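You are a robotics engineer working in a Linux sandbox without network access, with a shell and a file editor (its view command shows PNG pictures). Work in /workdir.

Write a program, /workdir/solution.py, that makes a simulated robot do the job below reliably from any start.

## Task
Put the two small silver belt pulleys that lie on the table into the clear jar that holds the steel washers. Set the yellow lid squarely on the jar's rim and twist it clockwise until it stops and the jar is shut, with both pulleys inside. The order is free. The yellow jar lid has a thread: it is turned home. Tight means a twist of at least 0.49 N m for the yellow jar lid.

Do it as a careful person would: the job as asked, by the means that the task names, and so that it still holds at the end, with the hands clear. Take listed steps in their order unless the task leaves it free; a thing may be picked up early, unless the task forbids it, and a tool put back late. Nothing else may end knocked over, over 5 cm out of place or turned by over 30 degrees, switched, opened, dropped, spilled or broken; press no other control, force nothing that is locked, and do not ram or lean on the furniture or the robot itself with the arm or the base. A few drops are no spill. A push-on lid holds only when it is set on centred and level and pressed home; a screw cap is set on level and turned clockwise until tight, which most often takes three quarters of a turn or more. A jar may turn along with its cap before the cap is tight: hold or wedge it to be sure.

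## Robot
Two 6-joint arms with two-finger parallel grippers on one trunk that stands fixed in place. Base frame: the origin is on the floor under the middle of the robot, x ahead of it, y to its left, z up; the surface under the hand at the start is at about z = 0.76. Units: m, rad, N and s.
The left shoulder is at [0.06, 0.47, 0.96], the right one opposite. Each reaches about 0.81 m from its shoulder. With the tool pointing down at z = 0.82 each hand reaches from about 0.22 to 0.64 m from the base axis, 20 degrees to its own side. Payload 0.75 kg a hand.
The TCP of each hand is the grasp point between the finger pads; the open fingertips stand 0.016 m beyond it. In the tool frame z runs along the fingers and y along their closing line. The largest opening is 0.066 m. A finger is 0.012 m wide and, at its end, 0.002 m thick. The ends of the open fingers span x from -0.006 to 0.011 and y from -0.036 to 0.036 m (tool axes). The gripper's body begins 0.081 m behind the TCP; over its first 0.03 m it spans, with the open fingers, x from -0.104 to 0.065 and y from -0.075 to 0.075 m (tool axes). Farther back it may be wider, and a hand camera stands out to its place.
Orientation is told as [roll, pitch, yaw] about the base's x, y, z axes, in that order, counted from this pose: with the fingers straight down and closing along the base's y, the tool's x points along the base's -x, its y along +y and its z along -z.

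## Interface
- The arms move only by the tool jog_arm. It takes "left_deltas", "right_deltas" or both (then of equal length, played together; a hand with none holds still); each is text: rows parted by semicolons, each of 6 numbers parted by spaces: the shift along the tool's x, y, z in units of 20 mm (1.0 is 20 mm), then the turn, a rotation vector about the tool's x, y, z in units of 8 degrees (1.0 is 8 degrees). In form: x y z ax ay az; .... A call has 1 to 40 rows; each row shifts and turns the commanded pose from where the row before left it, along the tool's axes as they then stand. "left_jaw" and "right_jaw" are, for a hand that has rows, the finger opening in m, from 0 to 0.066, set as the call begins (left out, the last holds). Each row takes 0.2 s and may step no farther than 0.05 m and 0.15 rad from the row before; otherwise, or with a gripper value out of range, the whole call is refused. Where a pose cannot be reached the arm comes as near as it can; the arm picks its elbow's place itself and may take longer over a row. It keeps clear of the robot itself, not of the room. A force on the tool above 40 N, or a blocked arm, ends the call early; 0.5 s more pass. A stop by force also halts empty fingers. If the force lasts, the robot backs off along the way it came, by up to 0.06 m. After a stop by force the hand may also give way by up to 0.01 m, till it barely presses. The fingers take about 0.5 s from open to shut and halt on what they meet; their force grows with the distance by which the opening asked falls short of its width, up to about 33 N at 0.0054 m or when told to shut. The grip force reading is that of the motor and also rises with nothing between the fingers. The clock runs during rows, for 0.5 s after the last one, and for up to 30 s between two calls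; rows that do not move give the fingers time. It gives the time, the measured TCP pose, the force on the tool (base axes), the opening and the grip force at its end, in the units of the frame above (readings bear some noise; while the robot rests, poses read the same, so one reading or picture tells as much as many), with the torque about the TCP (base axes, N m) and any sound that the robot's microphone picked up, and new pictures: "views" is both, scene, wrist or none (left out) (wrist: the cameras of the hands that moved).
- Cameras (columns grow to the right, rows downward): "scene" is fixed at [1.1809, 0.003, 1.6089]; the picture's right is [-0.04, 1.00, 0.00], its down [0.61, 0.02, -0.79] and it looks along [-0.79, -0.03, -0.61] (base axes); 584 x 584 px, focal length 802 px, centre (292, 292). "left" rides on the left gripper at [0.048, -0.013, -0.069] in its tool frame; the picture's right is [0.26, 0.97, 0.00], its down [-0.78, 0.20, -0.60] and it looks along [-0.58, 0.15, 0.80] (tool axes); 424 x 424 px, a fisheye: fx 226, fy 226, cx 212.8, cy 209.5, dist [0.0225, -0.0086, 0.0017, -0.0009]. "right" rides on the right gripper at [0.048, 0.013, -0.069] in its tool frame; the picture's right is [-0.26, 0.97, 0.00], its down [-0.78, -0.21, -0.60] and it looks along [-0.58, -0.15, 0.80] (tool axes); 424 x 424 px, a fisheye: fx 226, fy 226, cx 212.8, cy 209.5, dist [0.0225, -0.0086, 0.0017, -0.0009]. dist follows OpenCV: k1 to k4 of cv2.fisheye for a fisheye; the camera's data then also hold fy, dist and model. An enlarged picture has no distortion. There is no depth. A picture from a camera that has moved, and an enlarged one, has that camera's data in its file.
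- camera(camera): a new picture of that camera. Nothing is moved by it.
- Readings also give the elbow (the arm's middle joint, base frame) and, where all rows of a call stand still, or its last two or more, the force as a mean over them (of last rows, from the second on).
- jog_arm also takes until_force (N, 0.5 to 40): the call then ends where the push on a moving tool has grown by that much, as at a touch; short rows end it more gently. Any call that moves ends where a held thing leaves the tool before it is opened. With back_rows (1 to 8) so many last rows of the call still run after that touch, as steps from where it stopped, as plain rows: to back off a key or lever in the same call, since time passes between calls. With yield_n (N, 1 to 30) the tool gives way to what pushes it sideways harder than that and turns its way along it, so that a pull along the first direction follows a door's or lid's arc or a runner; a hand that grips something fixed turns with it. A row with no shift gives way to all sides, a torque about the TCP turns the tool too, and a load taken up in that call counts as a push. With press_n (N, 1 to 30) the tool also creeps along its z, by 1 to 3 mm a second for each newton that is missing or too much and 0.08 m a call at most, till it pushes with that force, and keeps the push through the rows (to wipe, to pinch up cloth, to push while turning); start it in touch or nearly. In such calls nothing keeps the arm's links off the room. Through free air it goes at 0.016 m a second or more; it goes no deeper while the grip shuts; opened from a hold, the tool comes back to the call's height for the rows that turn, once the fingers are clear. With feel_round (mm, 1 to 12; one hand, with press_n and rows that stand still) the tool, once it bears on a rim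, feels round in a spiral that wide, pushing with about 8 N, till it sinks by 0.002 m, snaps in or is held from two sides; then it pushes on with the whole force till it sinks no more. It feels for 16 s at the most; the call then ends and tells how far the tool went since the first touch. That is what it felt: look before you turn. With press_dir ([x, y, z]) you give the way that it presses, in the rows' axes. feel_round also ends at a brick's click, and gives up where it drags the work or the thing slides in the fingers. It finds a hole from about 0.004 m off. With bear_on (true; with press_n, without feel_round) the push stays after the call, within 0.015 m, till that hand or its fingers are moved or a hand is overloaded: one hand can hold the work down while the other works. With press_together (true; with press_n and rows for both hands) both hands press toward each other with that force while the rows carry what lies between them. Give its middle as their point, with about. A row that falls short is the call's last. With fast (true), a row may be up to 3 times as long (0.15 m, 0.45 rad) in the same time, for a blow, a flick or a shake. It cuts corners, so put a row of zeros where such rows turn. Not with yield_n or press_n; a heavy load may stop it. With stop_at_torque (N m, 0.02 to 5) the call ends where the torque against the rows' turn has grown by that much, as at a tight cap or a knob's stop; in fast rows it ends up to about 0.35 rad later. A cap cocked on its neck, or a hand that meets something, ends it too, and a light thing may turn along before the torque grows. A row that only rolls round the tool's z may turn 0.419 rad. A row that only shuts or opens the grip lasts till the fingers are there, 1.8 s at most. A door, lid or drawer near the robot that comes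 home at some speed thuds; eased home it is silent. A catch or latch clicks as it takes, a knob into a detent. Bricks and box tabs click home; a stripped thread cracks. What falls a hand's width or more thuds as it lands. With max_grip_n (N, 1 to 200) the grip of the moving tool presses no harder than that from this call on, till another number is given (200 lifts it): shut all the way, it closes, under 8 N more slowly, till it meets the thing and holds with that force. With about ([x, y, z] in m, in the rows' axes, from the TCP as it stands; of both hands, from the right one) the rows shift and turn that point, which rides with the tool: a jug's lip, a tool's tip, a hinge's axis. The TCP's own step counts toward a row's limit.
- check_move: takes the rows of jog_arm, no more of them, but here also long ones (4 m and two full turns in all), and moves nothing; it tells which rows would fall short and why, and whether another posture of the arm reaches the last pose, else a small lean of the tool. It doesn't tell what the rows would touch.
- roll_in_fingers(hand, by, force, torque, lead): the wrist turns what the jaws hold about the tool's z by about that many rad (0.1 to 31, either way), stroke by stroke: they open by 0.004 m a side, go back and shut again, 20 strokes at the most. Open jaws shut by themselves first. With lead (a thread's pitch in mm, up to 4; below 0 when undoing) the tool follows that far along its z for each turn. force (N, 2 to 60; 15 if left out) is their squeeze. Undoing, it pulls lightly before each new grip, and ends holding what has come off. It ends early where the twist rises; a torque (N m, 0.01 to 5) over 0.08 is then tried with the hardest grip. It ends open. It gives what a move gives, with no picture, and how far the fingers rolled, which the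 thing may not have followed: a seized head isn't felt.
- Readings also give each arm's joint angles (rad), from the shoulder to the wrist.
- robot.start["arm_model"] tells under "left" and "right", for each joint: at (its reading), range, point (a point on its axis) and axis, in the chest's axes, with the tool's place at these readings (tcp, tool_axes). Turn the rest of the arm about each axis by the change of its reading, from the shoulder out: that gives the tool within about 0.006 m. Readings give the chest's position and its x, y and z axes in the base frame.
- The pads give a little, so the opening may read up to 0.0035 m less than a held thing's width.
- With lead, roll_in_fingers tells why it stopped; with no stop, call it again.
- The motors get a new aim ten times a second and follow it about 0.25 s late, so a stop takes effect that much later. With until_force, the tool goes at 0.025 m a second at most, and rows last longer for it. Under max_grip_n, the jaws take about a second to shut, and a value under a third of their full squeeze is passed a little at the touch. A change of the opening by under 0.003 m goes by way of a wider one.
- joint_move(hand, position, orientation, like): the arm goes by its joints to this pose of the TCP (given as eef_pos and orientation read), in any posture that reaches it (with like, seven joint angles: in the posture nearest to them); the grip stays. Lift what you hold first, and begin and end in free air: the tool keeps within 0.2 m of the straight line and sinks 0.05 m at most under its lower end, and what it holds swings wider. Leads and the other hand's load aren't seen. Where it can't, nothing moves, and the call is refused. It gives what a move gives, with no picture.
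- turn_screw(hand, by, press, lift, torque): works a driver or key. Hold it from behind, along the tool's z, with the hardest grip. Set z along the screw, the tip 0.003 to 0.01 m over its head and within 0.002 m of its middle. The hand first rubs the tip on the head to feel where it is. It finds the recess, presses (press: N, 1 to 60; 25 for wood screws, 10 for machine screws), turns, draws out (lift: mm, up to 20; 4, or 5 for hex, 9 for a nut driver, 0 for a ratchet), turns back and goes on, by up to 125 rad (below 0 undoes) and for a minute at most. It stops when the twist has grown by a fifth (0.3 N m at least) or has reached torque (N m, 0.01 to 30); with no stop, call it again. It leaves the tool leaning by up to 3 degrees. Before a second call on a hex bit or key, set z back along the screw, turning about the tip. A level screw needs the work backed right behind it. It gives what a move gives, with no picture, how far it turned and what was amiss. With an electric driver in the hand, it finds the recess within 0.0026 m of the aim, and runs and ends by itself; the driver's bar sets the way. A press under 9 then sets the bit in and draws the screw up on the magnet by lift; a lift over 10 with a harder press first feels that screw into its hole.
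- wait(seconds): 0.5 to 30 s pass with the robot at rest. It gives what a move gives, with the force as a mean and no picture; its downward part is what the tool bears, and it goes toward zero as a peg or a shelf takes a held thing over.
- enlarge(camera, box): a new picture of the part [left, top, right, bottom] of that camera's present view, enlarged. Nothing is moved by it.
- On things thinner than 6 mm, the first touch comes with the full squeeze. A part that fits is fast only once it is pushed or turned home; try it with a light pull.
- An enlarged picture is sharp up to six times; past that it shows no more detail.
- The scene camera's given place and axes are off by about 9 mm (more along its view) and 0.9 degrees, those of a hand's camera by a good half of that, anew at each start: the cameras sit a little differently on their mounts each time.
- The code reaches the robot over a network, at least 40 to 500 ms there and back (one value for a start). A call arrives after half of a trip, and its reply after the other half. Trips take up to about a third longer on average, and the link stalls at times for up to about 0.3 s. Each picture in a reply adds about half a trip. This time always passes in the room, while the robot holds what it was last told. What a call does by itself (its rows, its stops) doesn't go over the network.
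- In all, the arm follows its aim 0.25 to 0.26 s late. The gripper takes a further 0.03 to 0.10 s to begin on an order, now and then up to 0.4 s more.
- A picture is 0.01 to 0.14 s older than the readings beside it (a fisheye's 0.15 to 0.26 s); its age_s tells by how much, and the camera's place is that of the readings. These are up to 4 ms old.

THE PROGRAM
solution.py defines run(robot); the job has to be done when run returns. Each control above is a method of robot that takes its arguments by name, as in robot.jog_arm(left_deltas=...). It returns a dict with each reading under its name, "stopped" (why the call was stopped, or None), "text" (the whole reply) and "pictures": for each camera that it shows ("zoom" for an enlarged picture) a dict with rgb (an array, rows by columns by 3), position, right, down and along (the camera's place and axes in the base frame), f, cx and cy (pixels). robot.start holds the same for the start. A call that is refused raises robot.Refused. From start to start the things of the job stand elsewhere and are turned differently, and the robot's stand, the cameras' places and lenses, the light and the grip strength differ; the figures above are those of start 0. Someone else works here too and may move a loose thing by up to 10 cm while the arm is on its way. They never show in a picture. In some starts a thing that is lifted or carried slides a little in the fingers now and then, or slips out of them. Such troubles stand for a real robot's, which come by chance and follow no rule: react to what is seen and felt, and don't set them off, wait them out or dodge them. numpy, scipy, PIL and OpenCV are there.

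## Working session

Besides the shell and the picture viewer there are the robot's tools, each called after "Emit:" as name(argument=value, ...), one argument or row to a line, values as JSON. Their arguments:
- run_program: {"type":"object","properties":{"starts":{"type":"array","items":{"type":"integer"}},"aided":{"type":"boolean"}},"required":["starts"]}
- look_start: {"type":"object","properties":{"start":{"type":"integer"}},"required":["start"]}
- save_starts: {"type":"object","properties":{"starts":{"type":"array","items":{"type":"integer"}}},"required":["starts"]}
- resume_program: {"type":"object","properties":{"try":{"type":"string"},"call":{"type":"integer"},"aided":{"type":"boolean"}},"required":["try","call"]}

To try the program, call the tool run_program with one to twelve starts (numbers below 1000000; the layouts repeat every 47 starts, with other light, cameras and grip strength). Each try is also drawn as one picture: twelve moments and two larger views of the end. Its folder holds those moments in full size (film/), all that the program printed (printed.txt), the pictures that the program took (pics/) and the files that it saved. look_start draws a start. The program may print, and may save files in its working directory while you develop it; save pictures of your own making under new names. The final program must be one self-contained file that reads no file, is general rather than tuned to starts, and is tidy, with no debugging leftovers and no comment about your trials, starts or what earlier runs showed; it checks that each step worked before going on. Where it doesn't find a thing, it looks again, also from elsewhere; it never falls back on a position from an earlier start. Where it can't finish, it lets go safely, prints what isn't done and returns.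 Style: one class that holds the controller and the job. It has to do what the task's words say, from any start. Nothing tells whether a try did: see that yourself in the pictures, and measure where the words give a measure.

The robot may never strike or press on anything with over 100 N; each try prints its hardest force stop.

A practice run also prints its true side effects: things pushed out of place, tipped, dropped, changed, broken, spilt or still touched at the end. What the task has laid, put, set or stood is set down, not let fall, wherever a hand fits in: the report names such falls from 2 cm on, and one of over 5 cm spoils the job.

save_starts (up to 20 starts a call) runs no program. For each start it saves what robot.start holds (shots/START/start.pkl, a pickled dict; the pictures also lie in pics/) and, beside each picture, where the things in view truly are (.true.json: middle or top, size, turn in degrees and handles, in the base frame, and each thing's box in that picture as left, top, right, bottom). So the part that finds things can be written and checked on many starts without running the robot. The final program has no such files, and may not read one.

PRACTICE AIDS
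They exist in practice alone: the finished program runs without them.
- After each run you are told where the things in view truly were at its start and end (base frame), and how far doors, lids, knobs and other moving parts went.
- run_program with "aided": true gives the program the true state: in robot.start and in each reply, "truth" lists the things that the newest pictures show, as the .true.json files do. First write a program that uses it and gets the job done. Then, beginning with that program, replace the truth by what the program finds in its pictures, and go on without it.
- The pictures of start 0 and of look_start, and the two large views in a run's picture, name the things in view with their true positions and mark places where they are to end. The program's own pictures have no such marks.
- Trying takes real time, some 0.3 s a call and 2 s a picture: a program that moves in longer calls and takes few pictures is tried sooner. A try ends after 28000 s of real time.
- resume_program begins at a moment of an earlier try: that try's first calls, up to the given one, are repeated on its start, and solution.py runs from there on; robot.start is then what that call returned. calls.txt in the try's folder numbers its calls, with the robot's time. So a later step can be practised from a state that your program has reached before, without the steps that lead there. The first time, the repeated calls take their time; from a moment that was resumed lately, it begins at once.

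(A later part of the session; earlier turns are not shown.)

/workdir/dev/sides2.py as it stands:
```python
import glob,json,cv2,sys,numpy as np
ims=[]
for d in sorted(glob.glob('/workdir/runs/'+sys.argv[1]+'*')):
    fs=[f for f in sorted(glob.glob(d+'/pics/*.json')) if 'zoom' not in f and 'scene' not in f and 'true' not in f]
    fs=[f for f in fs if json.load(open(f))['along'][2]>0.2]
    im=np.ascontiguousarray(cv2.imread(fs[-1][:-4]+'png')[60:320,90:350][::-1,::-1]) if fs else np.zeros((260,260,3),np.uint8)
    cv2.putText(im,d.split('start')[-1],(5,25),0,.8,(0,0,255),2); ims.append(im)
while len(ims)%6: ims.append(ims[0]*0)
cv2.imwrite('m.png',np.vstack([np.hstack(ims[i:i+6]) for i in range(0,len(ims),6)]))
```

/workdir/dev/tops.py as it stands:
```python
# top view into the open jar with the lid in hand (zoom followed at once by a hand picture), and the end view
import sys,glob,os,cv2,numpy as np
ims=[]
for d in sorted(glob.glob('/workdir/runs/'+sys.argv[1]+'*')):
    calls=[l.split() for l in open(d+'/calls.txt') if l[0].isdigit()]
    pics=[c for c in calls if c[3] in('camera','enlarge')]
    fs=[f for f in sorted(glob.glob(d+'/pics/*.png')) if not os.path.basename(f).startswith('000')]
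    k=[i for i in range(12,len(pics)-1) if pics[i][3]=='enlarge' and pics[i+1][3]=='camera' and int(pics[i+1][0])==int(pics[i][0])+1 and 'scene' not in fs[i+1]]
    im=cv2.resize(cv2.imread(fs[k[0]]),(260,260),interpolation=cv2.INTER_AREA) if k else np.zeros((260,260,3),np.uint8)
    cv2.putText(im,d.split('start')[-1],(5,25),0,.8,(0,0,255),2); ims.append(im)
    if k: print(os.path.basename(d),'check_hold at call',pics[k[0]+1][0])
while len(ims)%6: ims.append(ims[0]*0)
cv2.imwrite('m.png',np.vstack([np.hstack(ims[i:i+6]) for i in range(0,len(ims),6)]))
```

View /workdir/dev/m.png

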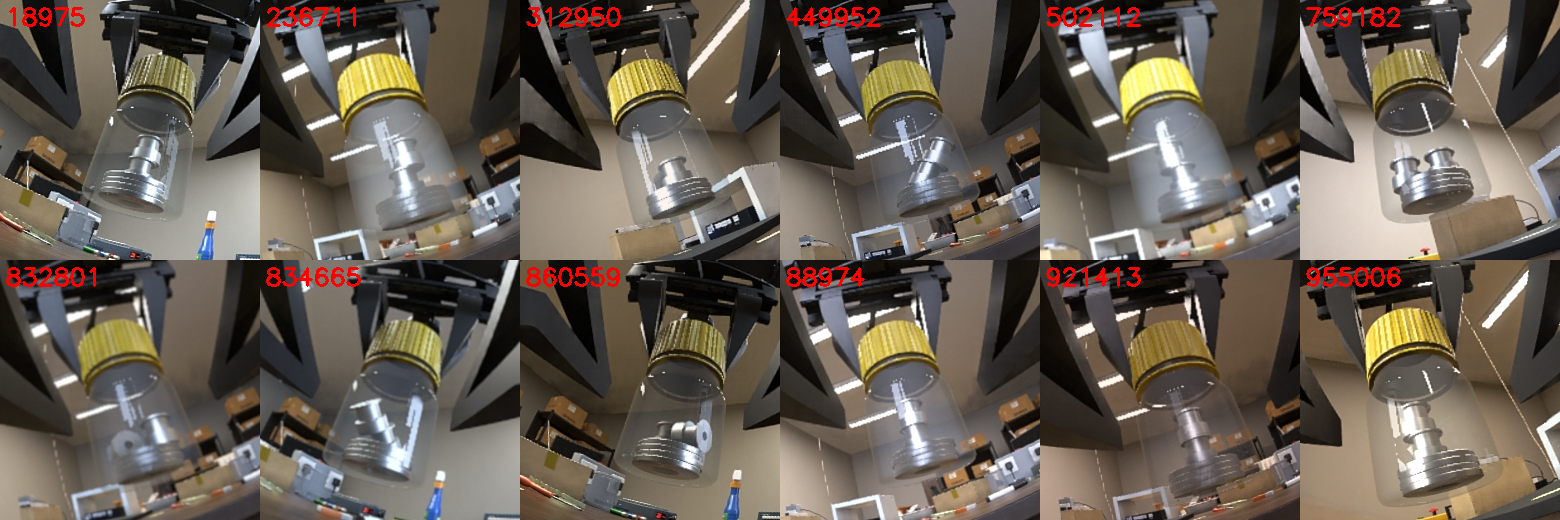

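View /workdir/dev/m2.png

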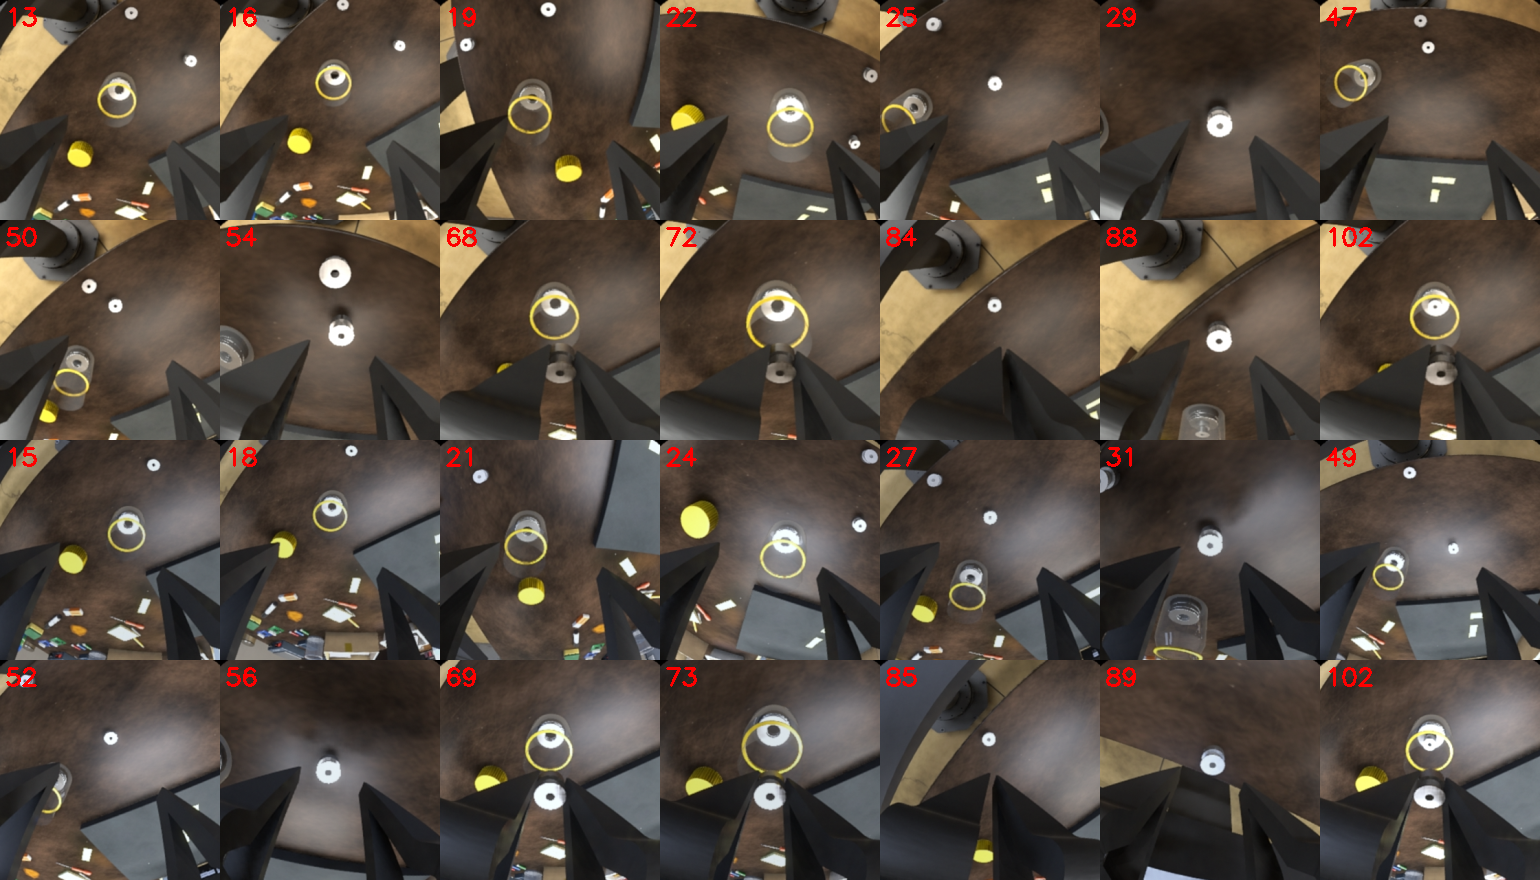

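Emit:
run_program(
  starts=[366037,967699,938917,669905,397013,211176,924552,268709,550981,667437,240586,731129],
)

```text
start 366037: the program ran to its end; ended at 262 s after 230 calls; force stops 0; side effects: none; picture: runs/036_start366037/film.png
truly, at the start (base frame, m): belt pulley middle [0.433, 0.206, 0.768], turned -73.0 degrees; washer jar middle [0.402, -0.077, 0.808], turned 82.0 degrees; belt pulley middle [0.255, 0.121, 0.768], turned -64.0 degrees; yellow jar lid middle [0.41, -0.17, 0.775], turned -90.0 degrees; steel washer middle [0.402, -0.076, 0.774], turned 142.0 degrees; steel washer middle [0.402, -0.077, 0.771], turned 122.0 degrees; steel washer middle [0.402, -0.076, 0.768], turned 102.0 degrees; steel washer middle [0.402, -0.077, 0.765], turned 82.0 degrees; yellow sticky flag middle [0.585, 0.148, 0.777], turned 85.0 degrees; eraser middle [0.55, -0.32, 0.766], turned -110.0 degrees; yellow sticky flag middle [0.624, -0.118, 0.76], turned 138.0 degrees; yellow sticky flag middle [0.649, 0.131, 0.779], turned 178.0 degrees
truly, at the end (base frame, m): belt pulley middle [0.399, -0.075, 0.783], turned -102.0 degrees; washer jar middle [0.401, -0.079, 0.808], turned 81.0 degrees; belt pulley middle [0.414, -0.088, 0.784], turned -11.0 degrees; marker pen middle [0.56, -0.45, 0.769], turned -78.0 degrees; eraser middle [0.55, -0.32, 0.766], turned -110.0 degrees; sponge middle [0.57, -0.62, 0.776]; white block middle [0.685, 0.356, 0.883]; yellow jar lid middle [0.401, -0.079, 0.845], turned 9.0 degrees
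truly, parts that move: cardboard box lid turns from 0 (shut) to 150 (open) degrees: -0 at the start, -0 to -0 on the way, -0 at the end
Done: both pulleys are in the jar and its lid is tight (0.77 N m as read).

start 967699: the program ran to its end; ended at 268 s after 229 calls; force stops 0; side effects: none; picture: runs/036_start967699/film.png
truly, at the start (base frame, m): belt pulley middle [0.453, 0.05, 0.768], turned -133.0 degrees; washer jar middle [0.38, 0.042, 0.808], turned -40.0 degrees; belt pulley middle [0.473, 0.164, 0.768], turned 86.0 degrees; steel washer middle [0.381, 0.041, 0.774], turned 20.0 degrees; steel washer middle [0.38, 0.042, 0.771], turned 0.0 degrees; steel washer middle [0.381, 0.041, 0.768], turned -20.0 degrees; steel washer middle [0.38, 0.042, 0.765], turned -40.0 degrees; yellow jar lid middle [0.51, -0.17, 0.775], turned -90.0 degrees
truly, at the end (base frame, m): belt pulley middle [0.367, 0.041, 0.784], turned 171.0 degrees; washer jar middle [0.38, 0.042, 0.808], turned -40.0 degrees; belt pulley middle [0.389, 0.043, 0.784], turned 84.0 degrees
truly, parts that move: cardboard box lid turns from 0 (shut) to 150 (open) degrees: -0 at the start, -0 to -0 on the way, -0 at the end
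Done: both pulleys are in the jar and its lid is tight (0.81 N m as read).

start 938917: the program ran to its end; ended at 268 s after 214 calls; force stops 0; side effects: none; picture: runs/036_start938917/film.png
truly, at the start (base frame, m): belt pulley middle [0.568, 0.692, 0.768], turned 88.0 degrees; washer jar middle [0.487, 0.52, 0.808], turned 59.0 degrees; belt pulley middle [0.387, 0.549, 0.768], turned 165.0 degrees; steel washer middle [0.488, 0.521, 0.774], turned 119.0 degrees; steel washer middle [0.487, 0.52, 0.771], turned 99.0 degrees
truly, at the end (base frame, m): washer jar middle [0.486, 0.522, 0.808], turned 61.0 degrees; yellow jar lid middle [0.486, 0.522, 0.845], turned 57.0 degrees; steel washer middle [0.485, 0.522, 0.774], turned 122.0 degrees
truly, parts that move: cardboard box lid turns from 0 (shut) to 150 (open) degrees: -0 at the start, -0 to -0 on the way, -0 at the end; control box power switch turns from -9 (shut) to 9 (open) degrees: 9 at the start, 9 to 9 on the way, 9 at the end
Done: both pulleys are in the jar and its lid is tight (0.77 N m as read).

start 669905: the program ran to its end; ended at 344 s after 298 calls; force stops 0; side effects: none; picture: runs/036_start669905/film.png
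truly, at the start (base frame, m): belt pulley middle [0.455, 0.709, 0.768], turned -102.0 degrees; washer jar middle [0.608, 0.4, 0.808], turned 110.0 degrees; belt pulley middle [0.566, 0.453, 0.768], turned 44.0 degrees; steel washer middle [0.608, 0.401, 0.774], turned 170.0 degrees; steel washer middle [0.608, 0.4, 0.771], turned 150.0 degrees; steel washer middle [0.608, 0.401, 0.768], turned 130.0 degrees; steel washer middle [0.608, 0.4, 0.765], turned 110.0 degrees
truly, at the end (base frame, m): belt pulley middle [0.615, 0.413, 0.784], turned -101.0 degrees; washer jar middle [0.608, 0.4, 0.808], turned 118.0 degrees; belt pulley middle [0.612, 0.396, 0.784], turned 5.0 degrees; yellow jar lid middle [0.608, 0.4, 0.845], turned 61.0 degrees; steel washer middle [0.611, 0.405, 0.774], turned 175.0 degrees; steel washer middle [0.612, 0.405, 0.771], turned 156.0 degrees; steel washer middle [0.611, 0.405, 0.768], turned 135.0 degrees; steel washer middle [0.612, 0.404, 0.765], turned 115.0 degrees
truly, parts that move: cardboard box lid turns from 0 (shut) to 150 (open) degrees: -0 at the start, -0 to -0 on the way, -0 at the end; control box power switch turns from -9 (shut) to 9 (open) degrees: 9 at the start, 9 to 9 on the way, 9 at the end
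Trouble: stopped in row 5 (left hand): the held thing left the tool; the commanded pose is now the measured one
Done: both pulleys are in the jar and its lid is tight (0.79 N m as read).

start 397013: the program ran to its end; ended at 241 s after 215 calls; force stops 0; side effects: none; picture: runs/036_start397013/film.png
truly, at the start (base frame, m): belt pulley middle [0.532, 0.733, 0.768], turned -147.0 degrees; washer jar middle [0.511, 0.496, 0.808], turned -173.0 degrees; belt pulley middle [0.505, 0.584, 0.768], turned 76.0 degrees
truly, at the end (base frame, m): washer jar middle [0.511, 0.495, 0.808], turned -173.0 degrees; belt pulley middle [0.501, 0.494, 0.784], turned 99.0 degrees; yellow jar lid middle [0.511, 0.495, 0.845], turned 55.0 degrees; steel washer middle [0.51, 0.495, 0.774], turned -113.0 degrees
truly, parts that move: cardboard box lid turns from 0 (shut) to 150 (open) degrees: -0 at the start, -0 to -0 on the way, -0 at the end; control box power switch turns from -9 (shut) to 9 (open) degrees: 9 at the start, 9 to 9 on the way, 9 at the end
Done: both pulleys are in the jar and its lid is tight (0.75 N m as read).

start 211176: the program ran to its end; ended at 311 s after 293 calls; force stops 0; side effects: none; picture: runs/036_start211176/film.png
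truly, at the start (base frame, m): belt pulley middle [0.426, 0.195, 0.768], turned 19.0 degrees; washer jar middle [0.497, -0.035, 0.808], turned 143.0 degrees; belt pulley middle [0.346, -0.006, 0.768], turned -124.0 degrees; steel washer middle [0.496, -0.034, 0.774], turned -156.0 degrees; steel washer middle [0.496, -0.034, 0.768], turned 163.0 degrees; yellow jar lid middle [0.51, -0.17, 0.775], turned -90.0 degrees; yellow sticky flag middle [0.685, 0.148, 0.777], turned 85.0 degrees
truly, at the end (base frame, m): belt pulley middle [0.485, -0.037, 0.784], turned 85.0 degrees; washer jar middle [0.497, -0.037, 0.808], turned 146.0 degrees; belt pulley middle [0.507, -0.027, 0.784], turned -151.0 degrees; marker pen middle [0.66, -0.45, 0.769], turned -78.0 degrees
truly, parts that move: cardboard box lid turns from 0 (shut) to 150 (open) degrees: -0 at the start, -0 to -0 on the way, -0 at the end
Done: both pulleys are in the jar and its lid is tight (0.78 N m as read).

start 924552: the program ran to its end; ended at 251 s after 236 calls; force stops 0; side effects: none; picture: runs/036_start924552/film.png
truly, at the start (base frame, m): belt pulley middle [0.463, 0.104, 0.768], turned -53.0 degrees; washer jar middle [0.389, -0.082, 0.808], turned 95.0 degrees; belt pulley middle [0.378, 0.026, 0.768], turned -16.0 degrees; yellow jar lid middle [0.41, -0.17, 0.775], turned -90.0 degrees; steel washer middle [0.389, -0.081, 0.774], turned 155.0 degrees; steel washer middle [0.389, -0.082, 0.771], turned 135.0 degrees; steel washer middle [0.389, -0.081, 0.768], turned 115.0 degrees; steel washer middle [0.389, -0.082, 0.765], turned 95.0 degrees; yellow sticky flag middle [0.585, 0.148, 0.777], turned 85.0 degrees; eraser middle [0.55, -0.32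, 0.766], turned -110.0 degrees; yellow sticky flag middle [0.649, 0.131, 0.779], turned 178.0 degrees; yellow sticky flag middle [0.624, -0.118, 0.76], turned 138.0 degrees; marker pen middle [0.56, -0.45, 0.769], turned -78.0 degrees; black board middle [0.684, 0.124, 0.768], turned -92.0 degrees
truly, at the end (base frame, m): belt pulley middle [0.391, -0.092, 0.784], turned 67.0 degrees; washer jar middle [0.392, -0.079, 0.808], turned 95.0 degrees; belt pulley middle [0.405, -0.073, 0.784], turned 112.0 degrees; marker pen middle [0.56, -0.45, 0.769], turned -78.0 degrees; eraser middle [0.55, -0.32, 0.766], turned -110.0 degrees; sponge middle [0.57, -0.62, 0.776]; flat usb plug middle [0.566, 0.656, 0.764], turned -5.0 degrees; white block middle [0.685, 0.356, 0.883]; yellow jar lid middle [0.392, -0.079, 0.845], turned 10.0 degrees
truly, parts that move: cardboard box lid turns from 0 (shut) to 150 (open) degrees: -0 at the start, -0 to -0 on the way, -0 at the end
Done: both pulleys are in the jar and its lid is tight (0.77 N m as read).

start 268709: the program ran to its end; ended at 241 s after 226 calls; force stops 0; side effects: none; picture: runs/036_start268709/film.png
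truly, at the start (base frame, m): belt pulley middle [0.333, 0.145, 0.768], turned -176.0 degrees; washer jar middle [0.327, -0.044, 0.808], turned 92.0 degrees; belt pulley middle [0.355, 0.182, 0.768], turned -84.0 degrees; steel washer middle [0.327, -0.043, 0.774], turned 152.0 degrees; yellow jar lid middle [0.41, -0.17, 0.775], turned -90.0 degrees; steel washer middle [0.327, -0.044, 0.771], turned 132.0 degrees; steel washer middle [0.327, -0.043, 0.768], turned 112.0 degrees; steel washer middle [0.327, -0.044, 0.765], turned 92.0 degrees; yellow sticky flag middle [0.585, 0.148, 0.777], turned 85.0 degrees; yellow sticky flag middle [0.624, -0.118, 0.76], turned 138.0 degrees; eraser middle [0.55, -0.32, 0.766], turned -110.0 degrees; yellow sticky flag middle [0.649, 0.131, 0.779], turned 178.0 degrees; small screwdriver middle [0.663, -0.194, 0.767], turned -53.0 degrees; white block middle [0.685, 0.356, 0.883]; black board middle [0.684, 0.124, 0.768], turned -92.0 degrees
truly, at the end (base frame, m): belt pulley middle [0.317, -0.042, 0.792], turned 169.0 degrees; washer jar middle [0.331, -0.043, 0.808], turned 90.0 degrees; belt pulley middle [0.331, -0.042, 0.783], turned -58.0 degrees; marker pen middle [0.56, -0.45, 0.769], turned -78.0 degrees; eraser middle [0.55, -0.32, 0.766], turned -110.0 degrees; sponge middle [0.57, -0.62, 0.776]
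truly, parts that move: cardboard box lid turns from 0 (shut) to 150 (open) degrees: -0 at the start, -0 to -0 on the way, -0 at the end
Done: both pulleys are in the jar and its lid is tight (0.77 N m as read).

start 550981: the program ran to its end; ended at 234 s after 228 calls; force stops 0; side effects: none; picture: runs/036_start550981/film.png
truly, at the start (base frame, m): belt pulley middle [0.388, 0.098, 0.768], turned -167.0 degrees; washer jar middle [0.483, -0.128, 0.808], turned -8.0 degrees; belt pulley middle [0.315, -0.07, 0.768], turned 61.0 degrees; yellow jar lid middle [0.41, -0.17, 0.775], turned -90.0 degrees; steel washer middle [0.484, -0.128, 0.774], turned 52.0 degrees; steel washer middle [0.483, -0.128, 0.771], turned 32.0 degrees; steel washer middle [0.484, -0.128, 0.768], turned 12.0 degrees; steel washer middle [0.483, -0.128, 0.765], turned -8.0 degrees; eraser middle [0.55, -0.32, 0.766], turned -110.0 degrees; yellow sticky flag middle [0.585, 0.148, 0.777], turned 85.0 degrees; marker pen middle [0.56, -0.45, 0.769], turned -78.0 degrees; yellow sticky flag middle [0.624, -0.118, 0.76], turned 138.0 degrees; yellow sticky flag middle [0.649, 0.131, 0.779], turned 178.0 degrees
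truly, at the end (base frame, m): belt pulley middle [0.492, -0.128, 0.784], turned 90.0 degrees; washer jar middle [0.48, -0.129, 0.808], turned -1.0 degrees; belt pulley middle [0.466, -0.132, 0.784], turned 92.0 degrees; marker pen middle [0.56, -0.45, 0.769], turned -78.0 degrees; eraser middle [0.55, -0.32, 0.766], turned -110.0 degrees; sponge middle [0.57, -0.62, 0.776]; yellow jar lid middle [0.48, -0.129, 0.845], turned 16.0 degrees
truly, parts that move: cardboard box lid turns from 0 (shut) to 150 (open) degrees: -0 at the start, -0 to -0 on the way, -0 at the end
Done: both pulleys are in the jar and its lid is tight (0.76 N m as read).

start 667437: the program ran to its end; ended at 403 s after 321 calls; force stops 0; side effects: none; picture: runs/036_start667437/film.png
truly, at the start (base frame, m): belt pulley middle [0.447, 0.197, 0.768], turned 34.0 degrees; washer jar middle [0.388, 0.034, 0.808], turned -49.0 degrees; belt pulley middle [0.519, 0.171, 0.768], turned 168.0 degrees; steel washer middle [0.389, 0.033, 0.774], turned 11.0 degrees; steel washer middle [0.388, 0.034, 0.771], turned -9.0 degrees; yellow jar lid middle [0.51, -0.17, 0.775], turned -90.0 degrees; steel washer middle [0.389, 0.033, 0.768], turned -29.0 degrees; steel washer middle [0.388, 0.034, 0.765], turned -49.0 degrees; yellow sticky flag middle [0.685, 0.148, 0.777], turned 85.0 degrees
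truly, at the end (base frame, m): belt pulley middle [0.394, 0.019, 0.784], turned 33.0 degrees; washer jar middle [0.386, 0.032, 0.808], turned -56.0 degrees; belt pulley middle [0.384, 0.036, 0.783], turned 171.0 degrees
truly, parts that move: cardboard box lid turns from 0 (shut) to 150 (open) degrees: -0 at the start, -0 to -0 on the way, -0 at the end; control box power switch turns from -9 (shut) to 9 (open) degrees: 9 at the start, 9 to 9 on the way, 9 at the end
Trouble: stopped in row 5 (left hand): the held thing left the tool; the commanded pose is now the measured one
Done: both pulleys are in the jar and its lid is tight (0.77 N m as read).

start 240586: the program ran to its end; ended at 316 s after 284 calls; force stops 0; side effects: none; picture: runs/036_start240586/film.png
truly, at the start (base frame, m): belt pulley middle [0.341, 0.098, 0.768], turned 65.0 degrees; washer jar middle [0.479, -0.083, 0.808], turned -1.0 degrees; belt pulley middle [0.247, -0.029, 0.768], turned 46.0 degrees; yellow jar lid middle [0.41, -0.17, 0.775], turned -90.0 degrees; steel washer middle [0.48, -0.083, 0.774], turned 59.0 degrees; steel washer middle [0.479, -0.083, 0.771], turned 39.0 degrees; steel washer middle [0.48, -0.083, 0.768], turned 19.0 degrees; eraser middle [0.55, -0.32, 0.766], turned -110.0 degrees; marker pen middle [0.56, -0.45, 0.769], turned -78.0 degrees; yellow sticky flag middle [0.624, -0.118, 0.76], turned 138.0 degrees; yellow sticky flag middle [0.585, 0.148, 0.777], turned 85.0 degrees; small screwdriver middle [0.663, -0.194, 0.767], turned -53.0 degrees
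truly, at the end (base frame, m): belt pulley middle [0.476, -0.09, 0.783], turned 44.0 degrees; washer jar middle [0.473, -0.085, 0.808], turned -1.0 degrees; belt pulley middle [0.477, -0.071, 0.784], turned 174.0 degrees; marker pen middle [0.56, -0.45, 0.769], turned -78.0 degrees; eraser middle [0.55, -0.32, 0.766], turned -110.0 degrees; sponge middle [0.57, -0.62, 0.776]; white block middle [0.685, 0.356, 0.883]
truly, parts that move: cardboard box lid turns from 0 (shut) to 150 (open) degrees: -0 at the start, -0 to -0 on the way, -0 at the end
Done: both pulleys are in the jar and its lid is tight (0.77 N m as read).

start 731129: the program ran to its end; ended at 293 s after 222 calls; force stops 0; side effects: none; picture: runs/036_start731129/film.png
truly, at the start (base frame, m): belt pulley middle [0.496, 0.168, 0.768], turned -168.0 degrees; washer jar middle [0.371, 0.058, 0.808], turned 81.0 degrees; belt pulley middle [0.506, 0.069, 0.768], turned 89.0 degrees; yellow jar lid middle [0.46, -0.12, 0.775], turned -90.0 degrees; steel washer middle [0.371, 0.059, 0.774], turned 141.0 degrees; steel washer middle [0.371, 0.058, 0.771], turned 121.0 degrees; steel washer middle [0.371, 0.059, 0.768], turned 101.0 degrees; steel washer middle [0.371, 0.058, 0.765], turned 81.0 degrees; eraser middle [0.6, -0.27, 0.766], turned -110.0 degrees; yellow sticky flag middle [0.674, -0.068, 0.76], turned 138.0 degrees
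truly, at the end (base frame, m): belt pulley middle [0.362, 0.066, 0.788], turned 175.0 degrees; washer jar middle [0.373, 0.059, 0.808], turned 80.0 degrees; belt pulley middle [0.378, 0.059, 0.783], turned -87.0 degrees; marker pen middle [0.61, -0.4, 0.769], turned -78.0 degrees; sponge middle [0.62, -0.57, 0.776]
truly, parts that move: self test button slides from 0 (shut) to 2 (open) mm: -0 at the start, -0 to -0 on the way, -0 at the end; cardboard box lid turns from 0 (shut) to 150 (open) degrees: -0 at the start, -0 to -0 on the way, -0 at the end
Done: both pulleys are in the jar and its lid is tight (0.82 N m as read).
```

```bash
cd /workdir/dev; python3 sides2.py 036; cp m.png a.png; python3 tops.py 036 >/dev/null; python3 - <<'E'
import cv2,numpy as np,glob
cv2.imwrite('m.png',np.vstack([cv2.imread('a.png'),cv2.imread('m.png')]))
ims=[]
for d in sorted(glob.glob('/workdir/runs/03[256]_*')):
    im=cv2.imread(sorted(glob.glob(d+'/film/*.png'))[-1])[:,120:520]
    im=cv2.resize(im,(170,170),interpolation=cv2.INTER_AREA); cv2.putText(im,d.split('start')[-1],(3,15),0,.5,(0,0,255),1); ims.append(im)
cv2.imwrite('m2.png',np.vstack([np.hstack(ims[i:i+9]) for i in range(0,36,9)]))
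E
cmp ../solution.py ../runs/036_start731129/solution.py && cmp ../solution.py job.py && echo "final file is the one that ran"; grep -c "left the tool" ../runs/03[256]_*/printed.txt | grep -v ":0"; grep -ho "0\.[0-9]* N m" ../runs/03[256]_*/printed.txt | sort | sed -n '1p;$p'
```

```text
final file is the one that ran
../runs/032_start148104/printed.txt:1
../runs/032_start318831/printed.txt:1
../runs/032_start790425/printed.txt:2
../runs/036_start667437/printed.txt:1
../runs/036_start669905/printed.txt:1
0.73 N m
0.83 N m
```

View /workdir/dev/m.png

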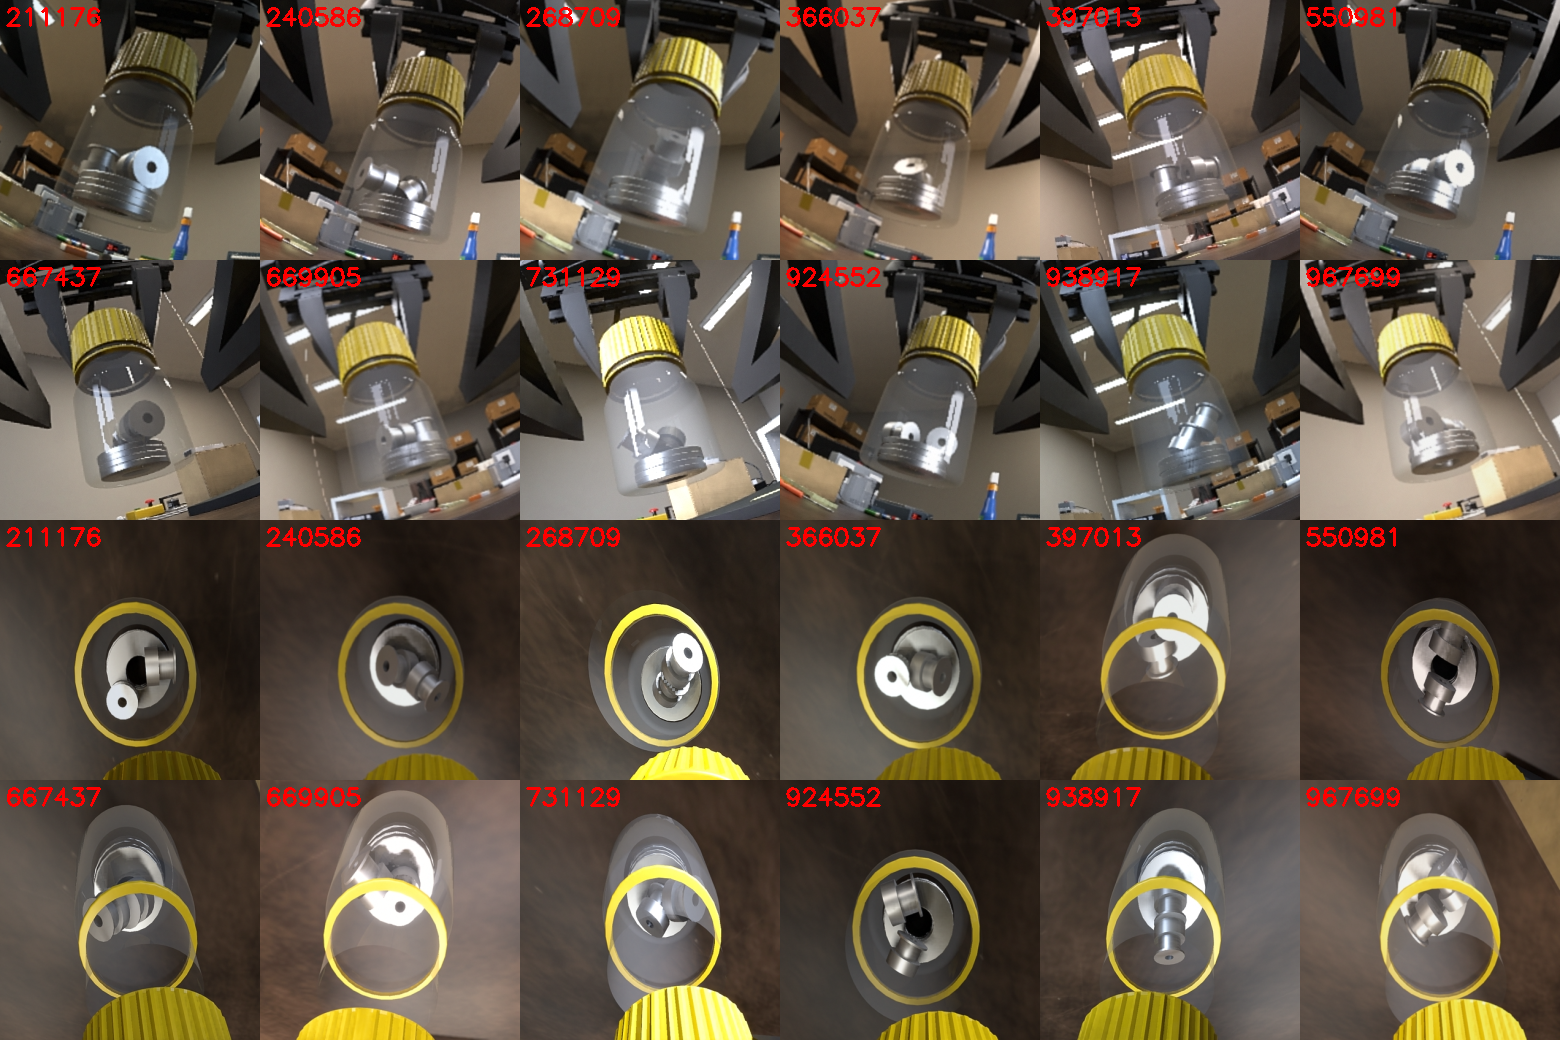

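View /workdir/dev/m2.png

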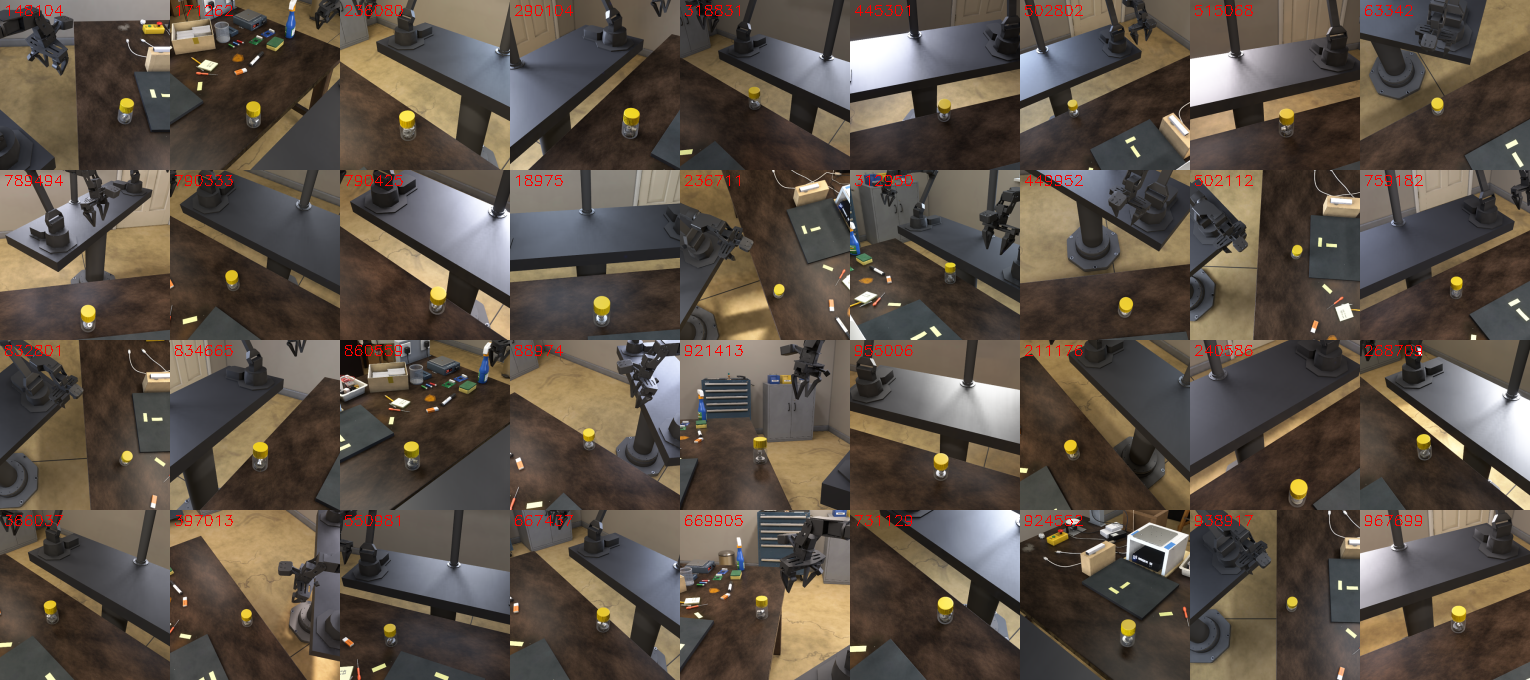

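```bash
cd /workdir/dev; python3 tops.py 036 | grep "667437\|669905"; python3 - <<'E'
import glob,os,cv2,numpy as np
ims=[]
for s in ('032_start148104','032_start318831','032_start790425','036_start667437','036_start669905'):
    d='/workdir/runs/'+s
    calls=[l.split() for l in open(d+'/calls.txt') if l[0].isdigit()]
    pics=[c for c in calls if c[3] in('camera','enlarge')]
    fs=[f for f in sorted(glob.glob(d+'/pics/*.png')) if not os.path.basename(f).startswith('000')]
    J=[int(c[0]) for c in calls if c[3]=='joint_move']; print(s,J)
    row=[]
    for j in J[2:]:
        n=[(c,f) for c,f in zip(pics,fs) if int(c[0])>j]
        if n:
            im=cv2.resize(cv2.imread(n[0][1])[0:320,52:372],(170,170),interpolation=cv2.INTER_AREA); cv2.putText(im,s[-6:]+':'+str(j),(3,15),0,.5,(0,0,255),1); row.append(im)
    ims.append(np.hstack((row+[row[0]*0]*9)[:9]))
cv2.imwrite('m.png',np.vstack(ims))
E
```

```text
036_start667437 check_hold at call 158
036_start669905 check_hold at call 139
032_start148104 [7, 10, 174, 196, 223, 238]
032_start318831 [7, 10, 26, 72, 189, 212, 238, 253]
032_start790425 [7, 10, 26, 70, 106, 153, 194, 219, 241, 274, 318]
036_start667437 [7, 10, 127, 183, 221, 243, 272, 321]
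036_start669905 [7, 10, 199, 222, 250, 298]
```

View /workdir/dev/m.png

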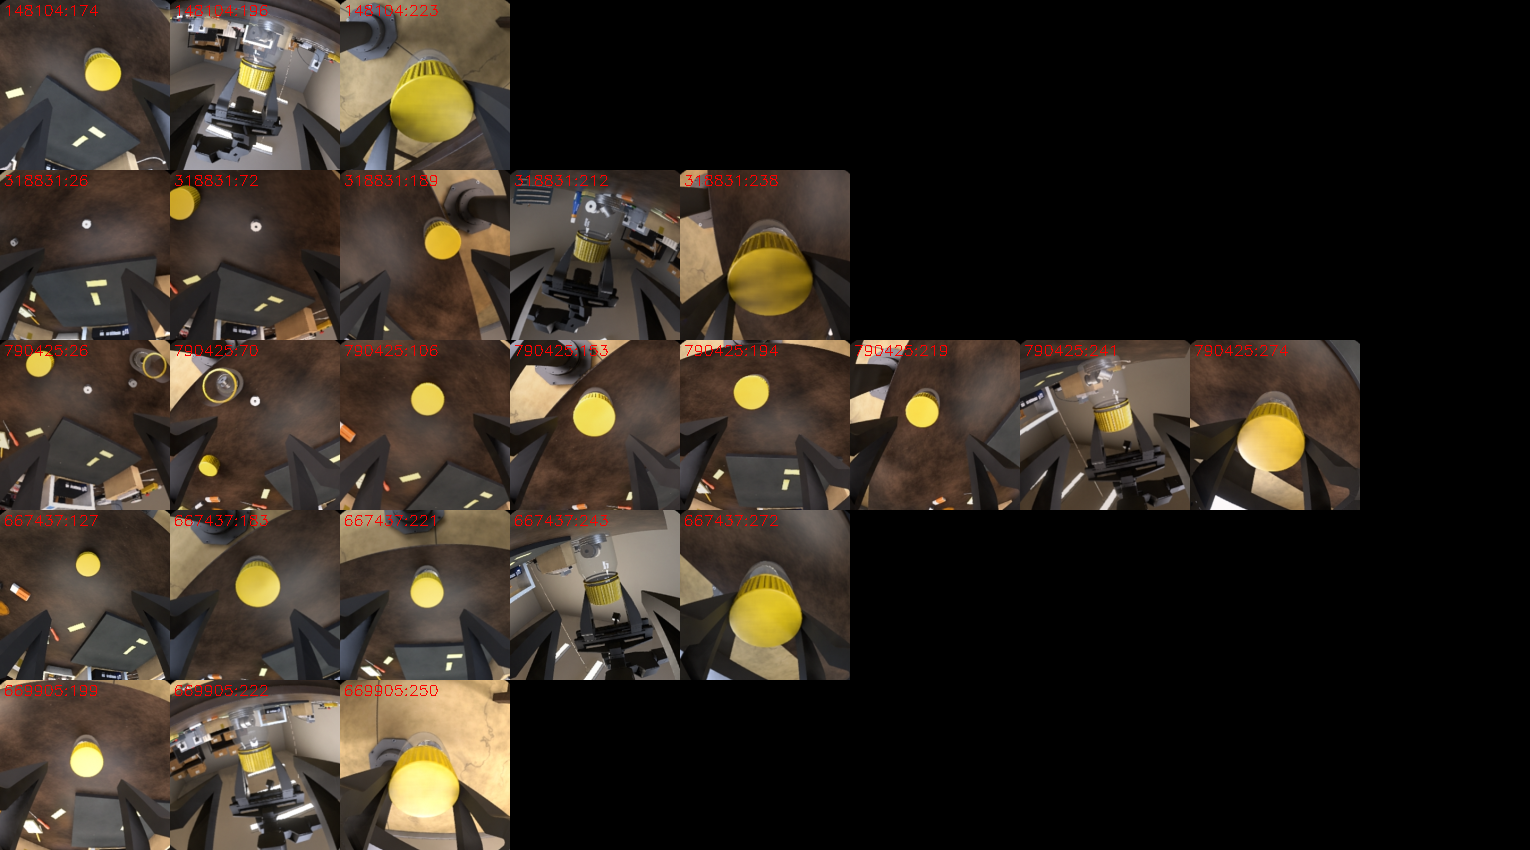

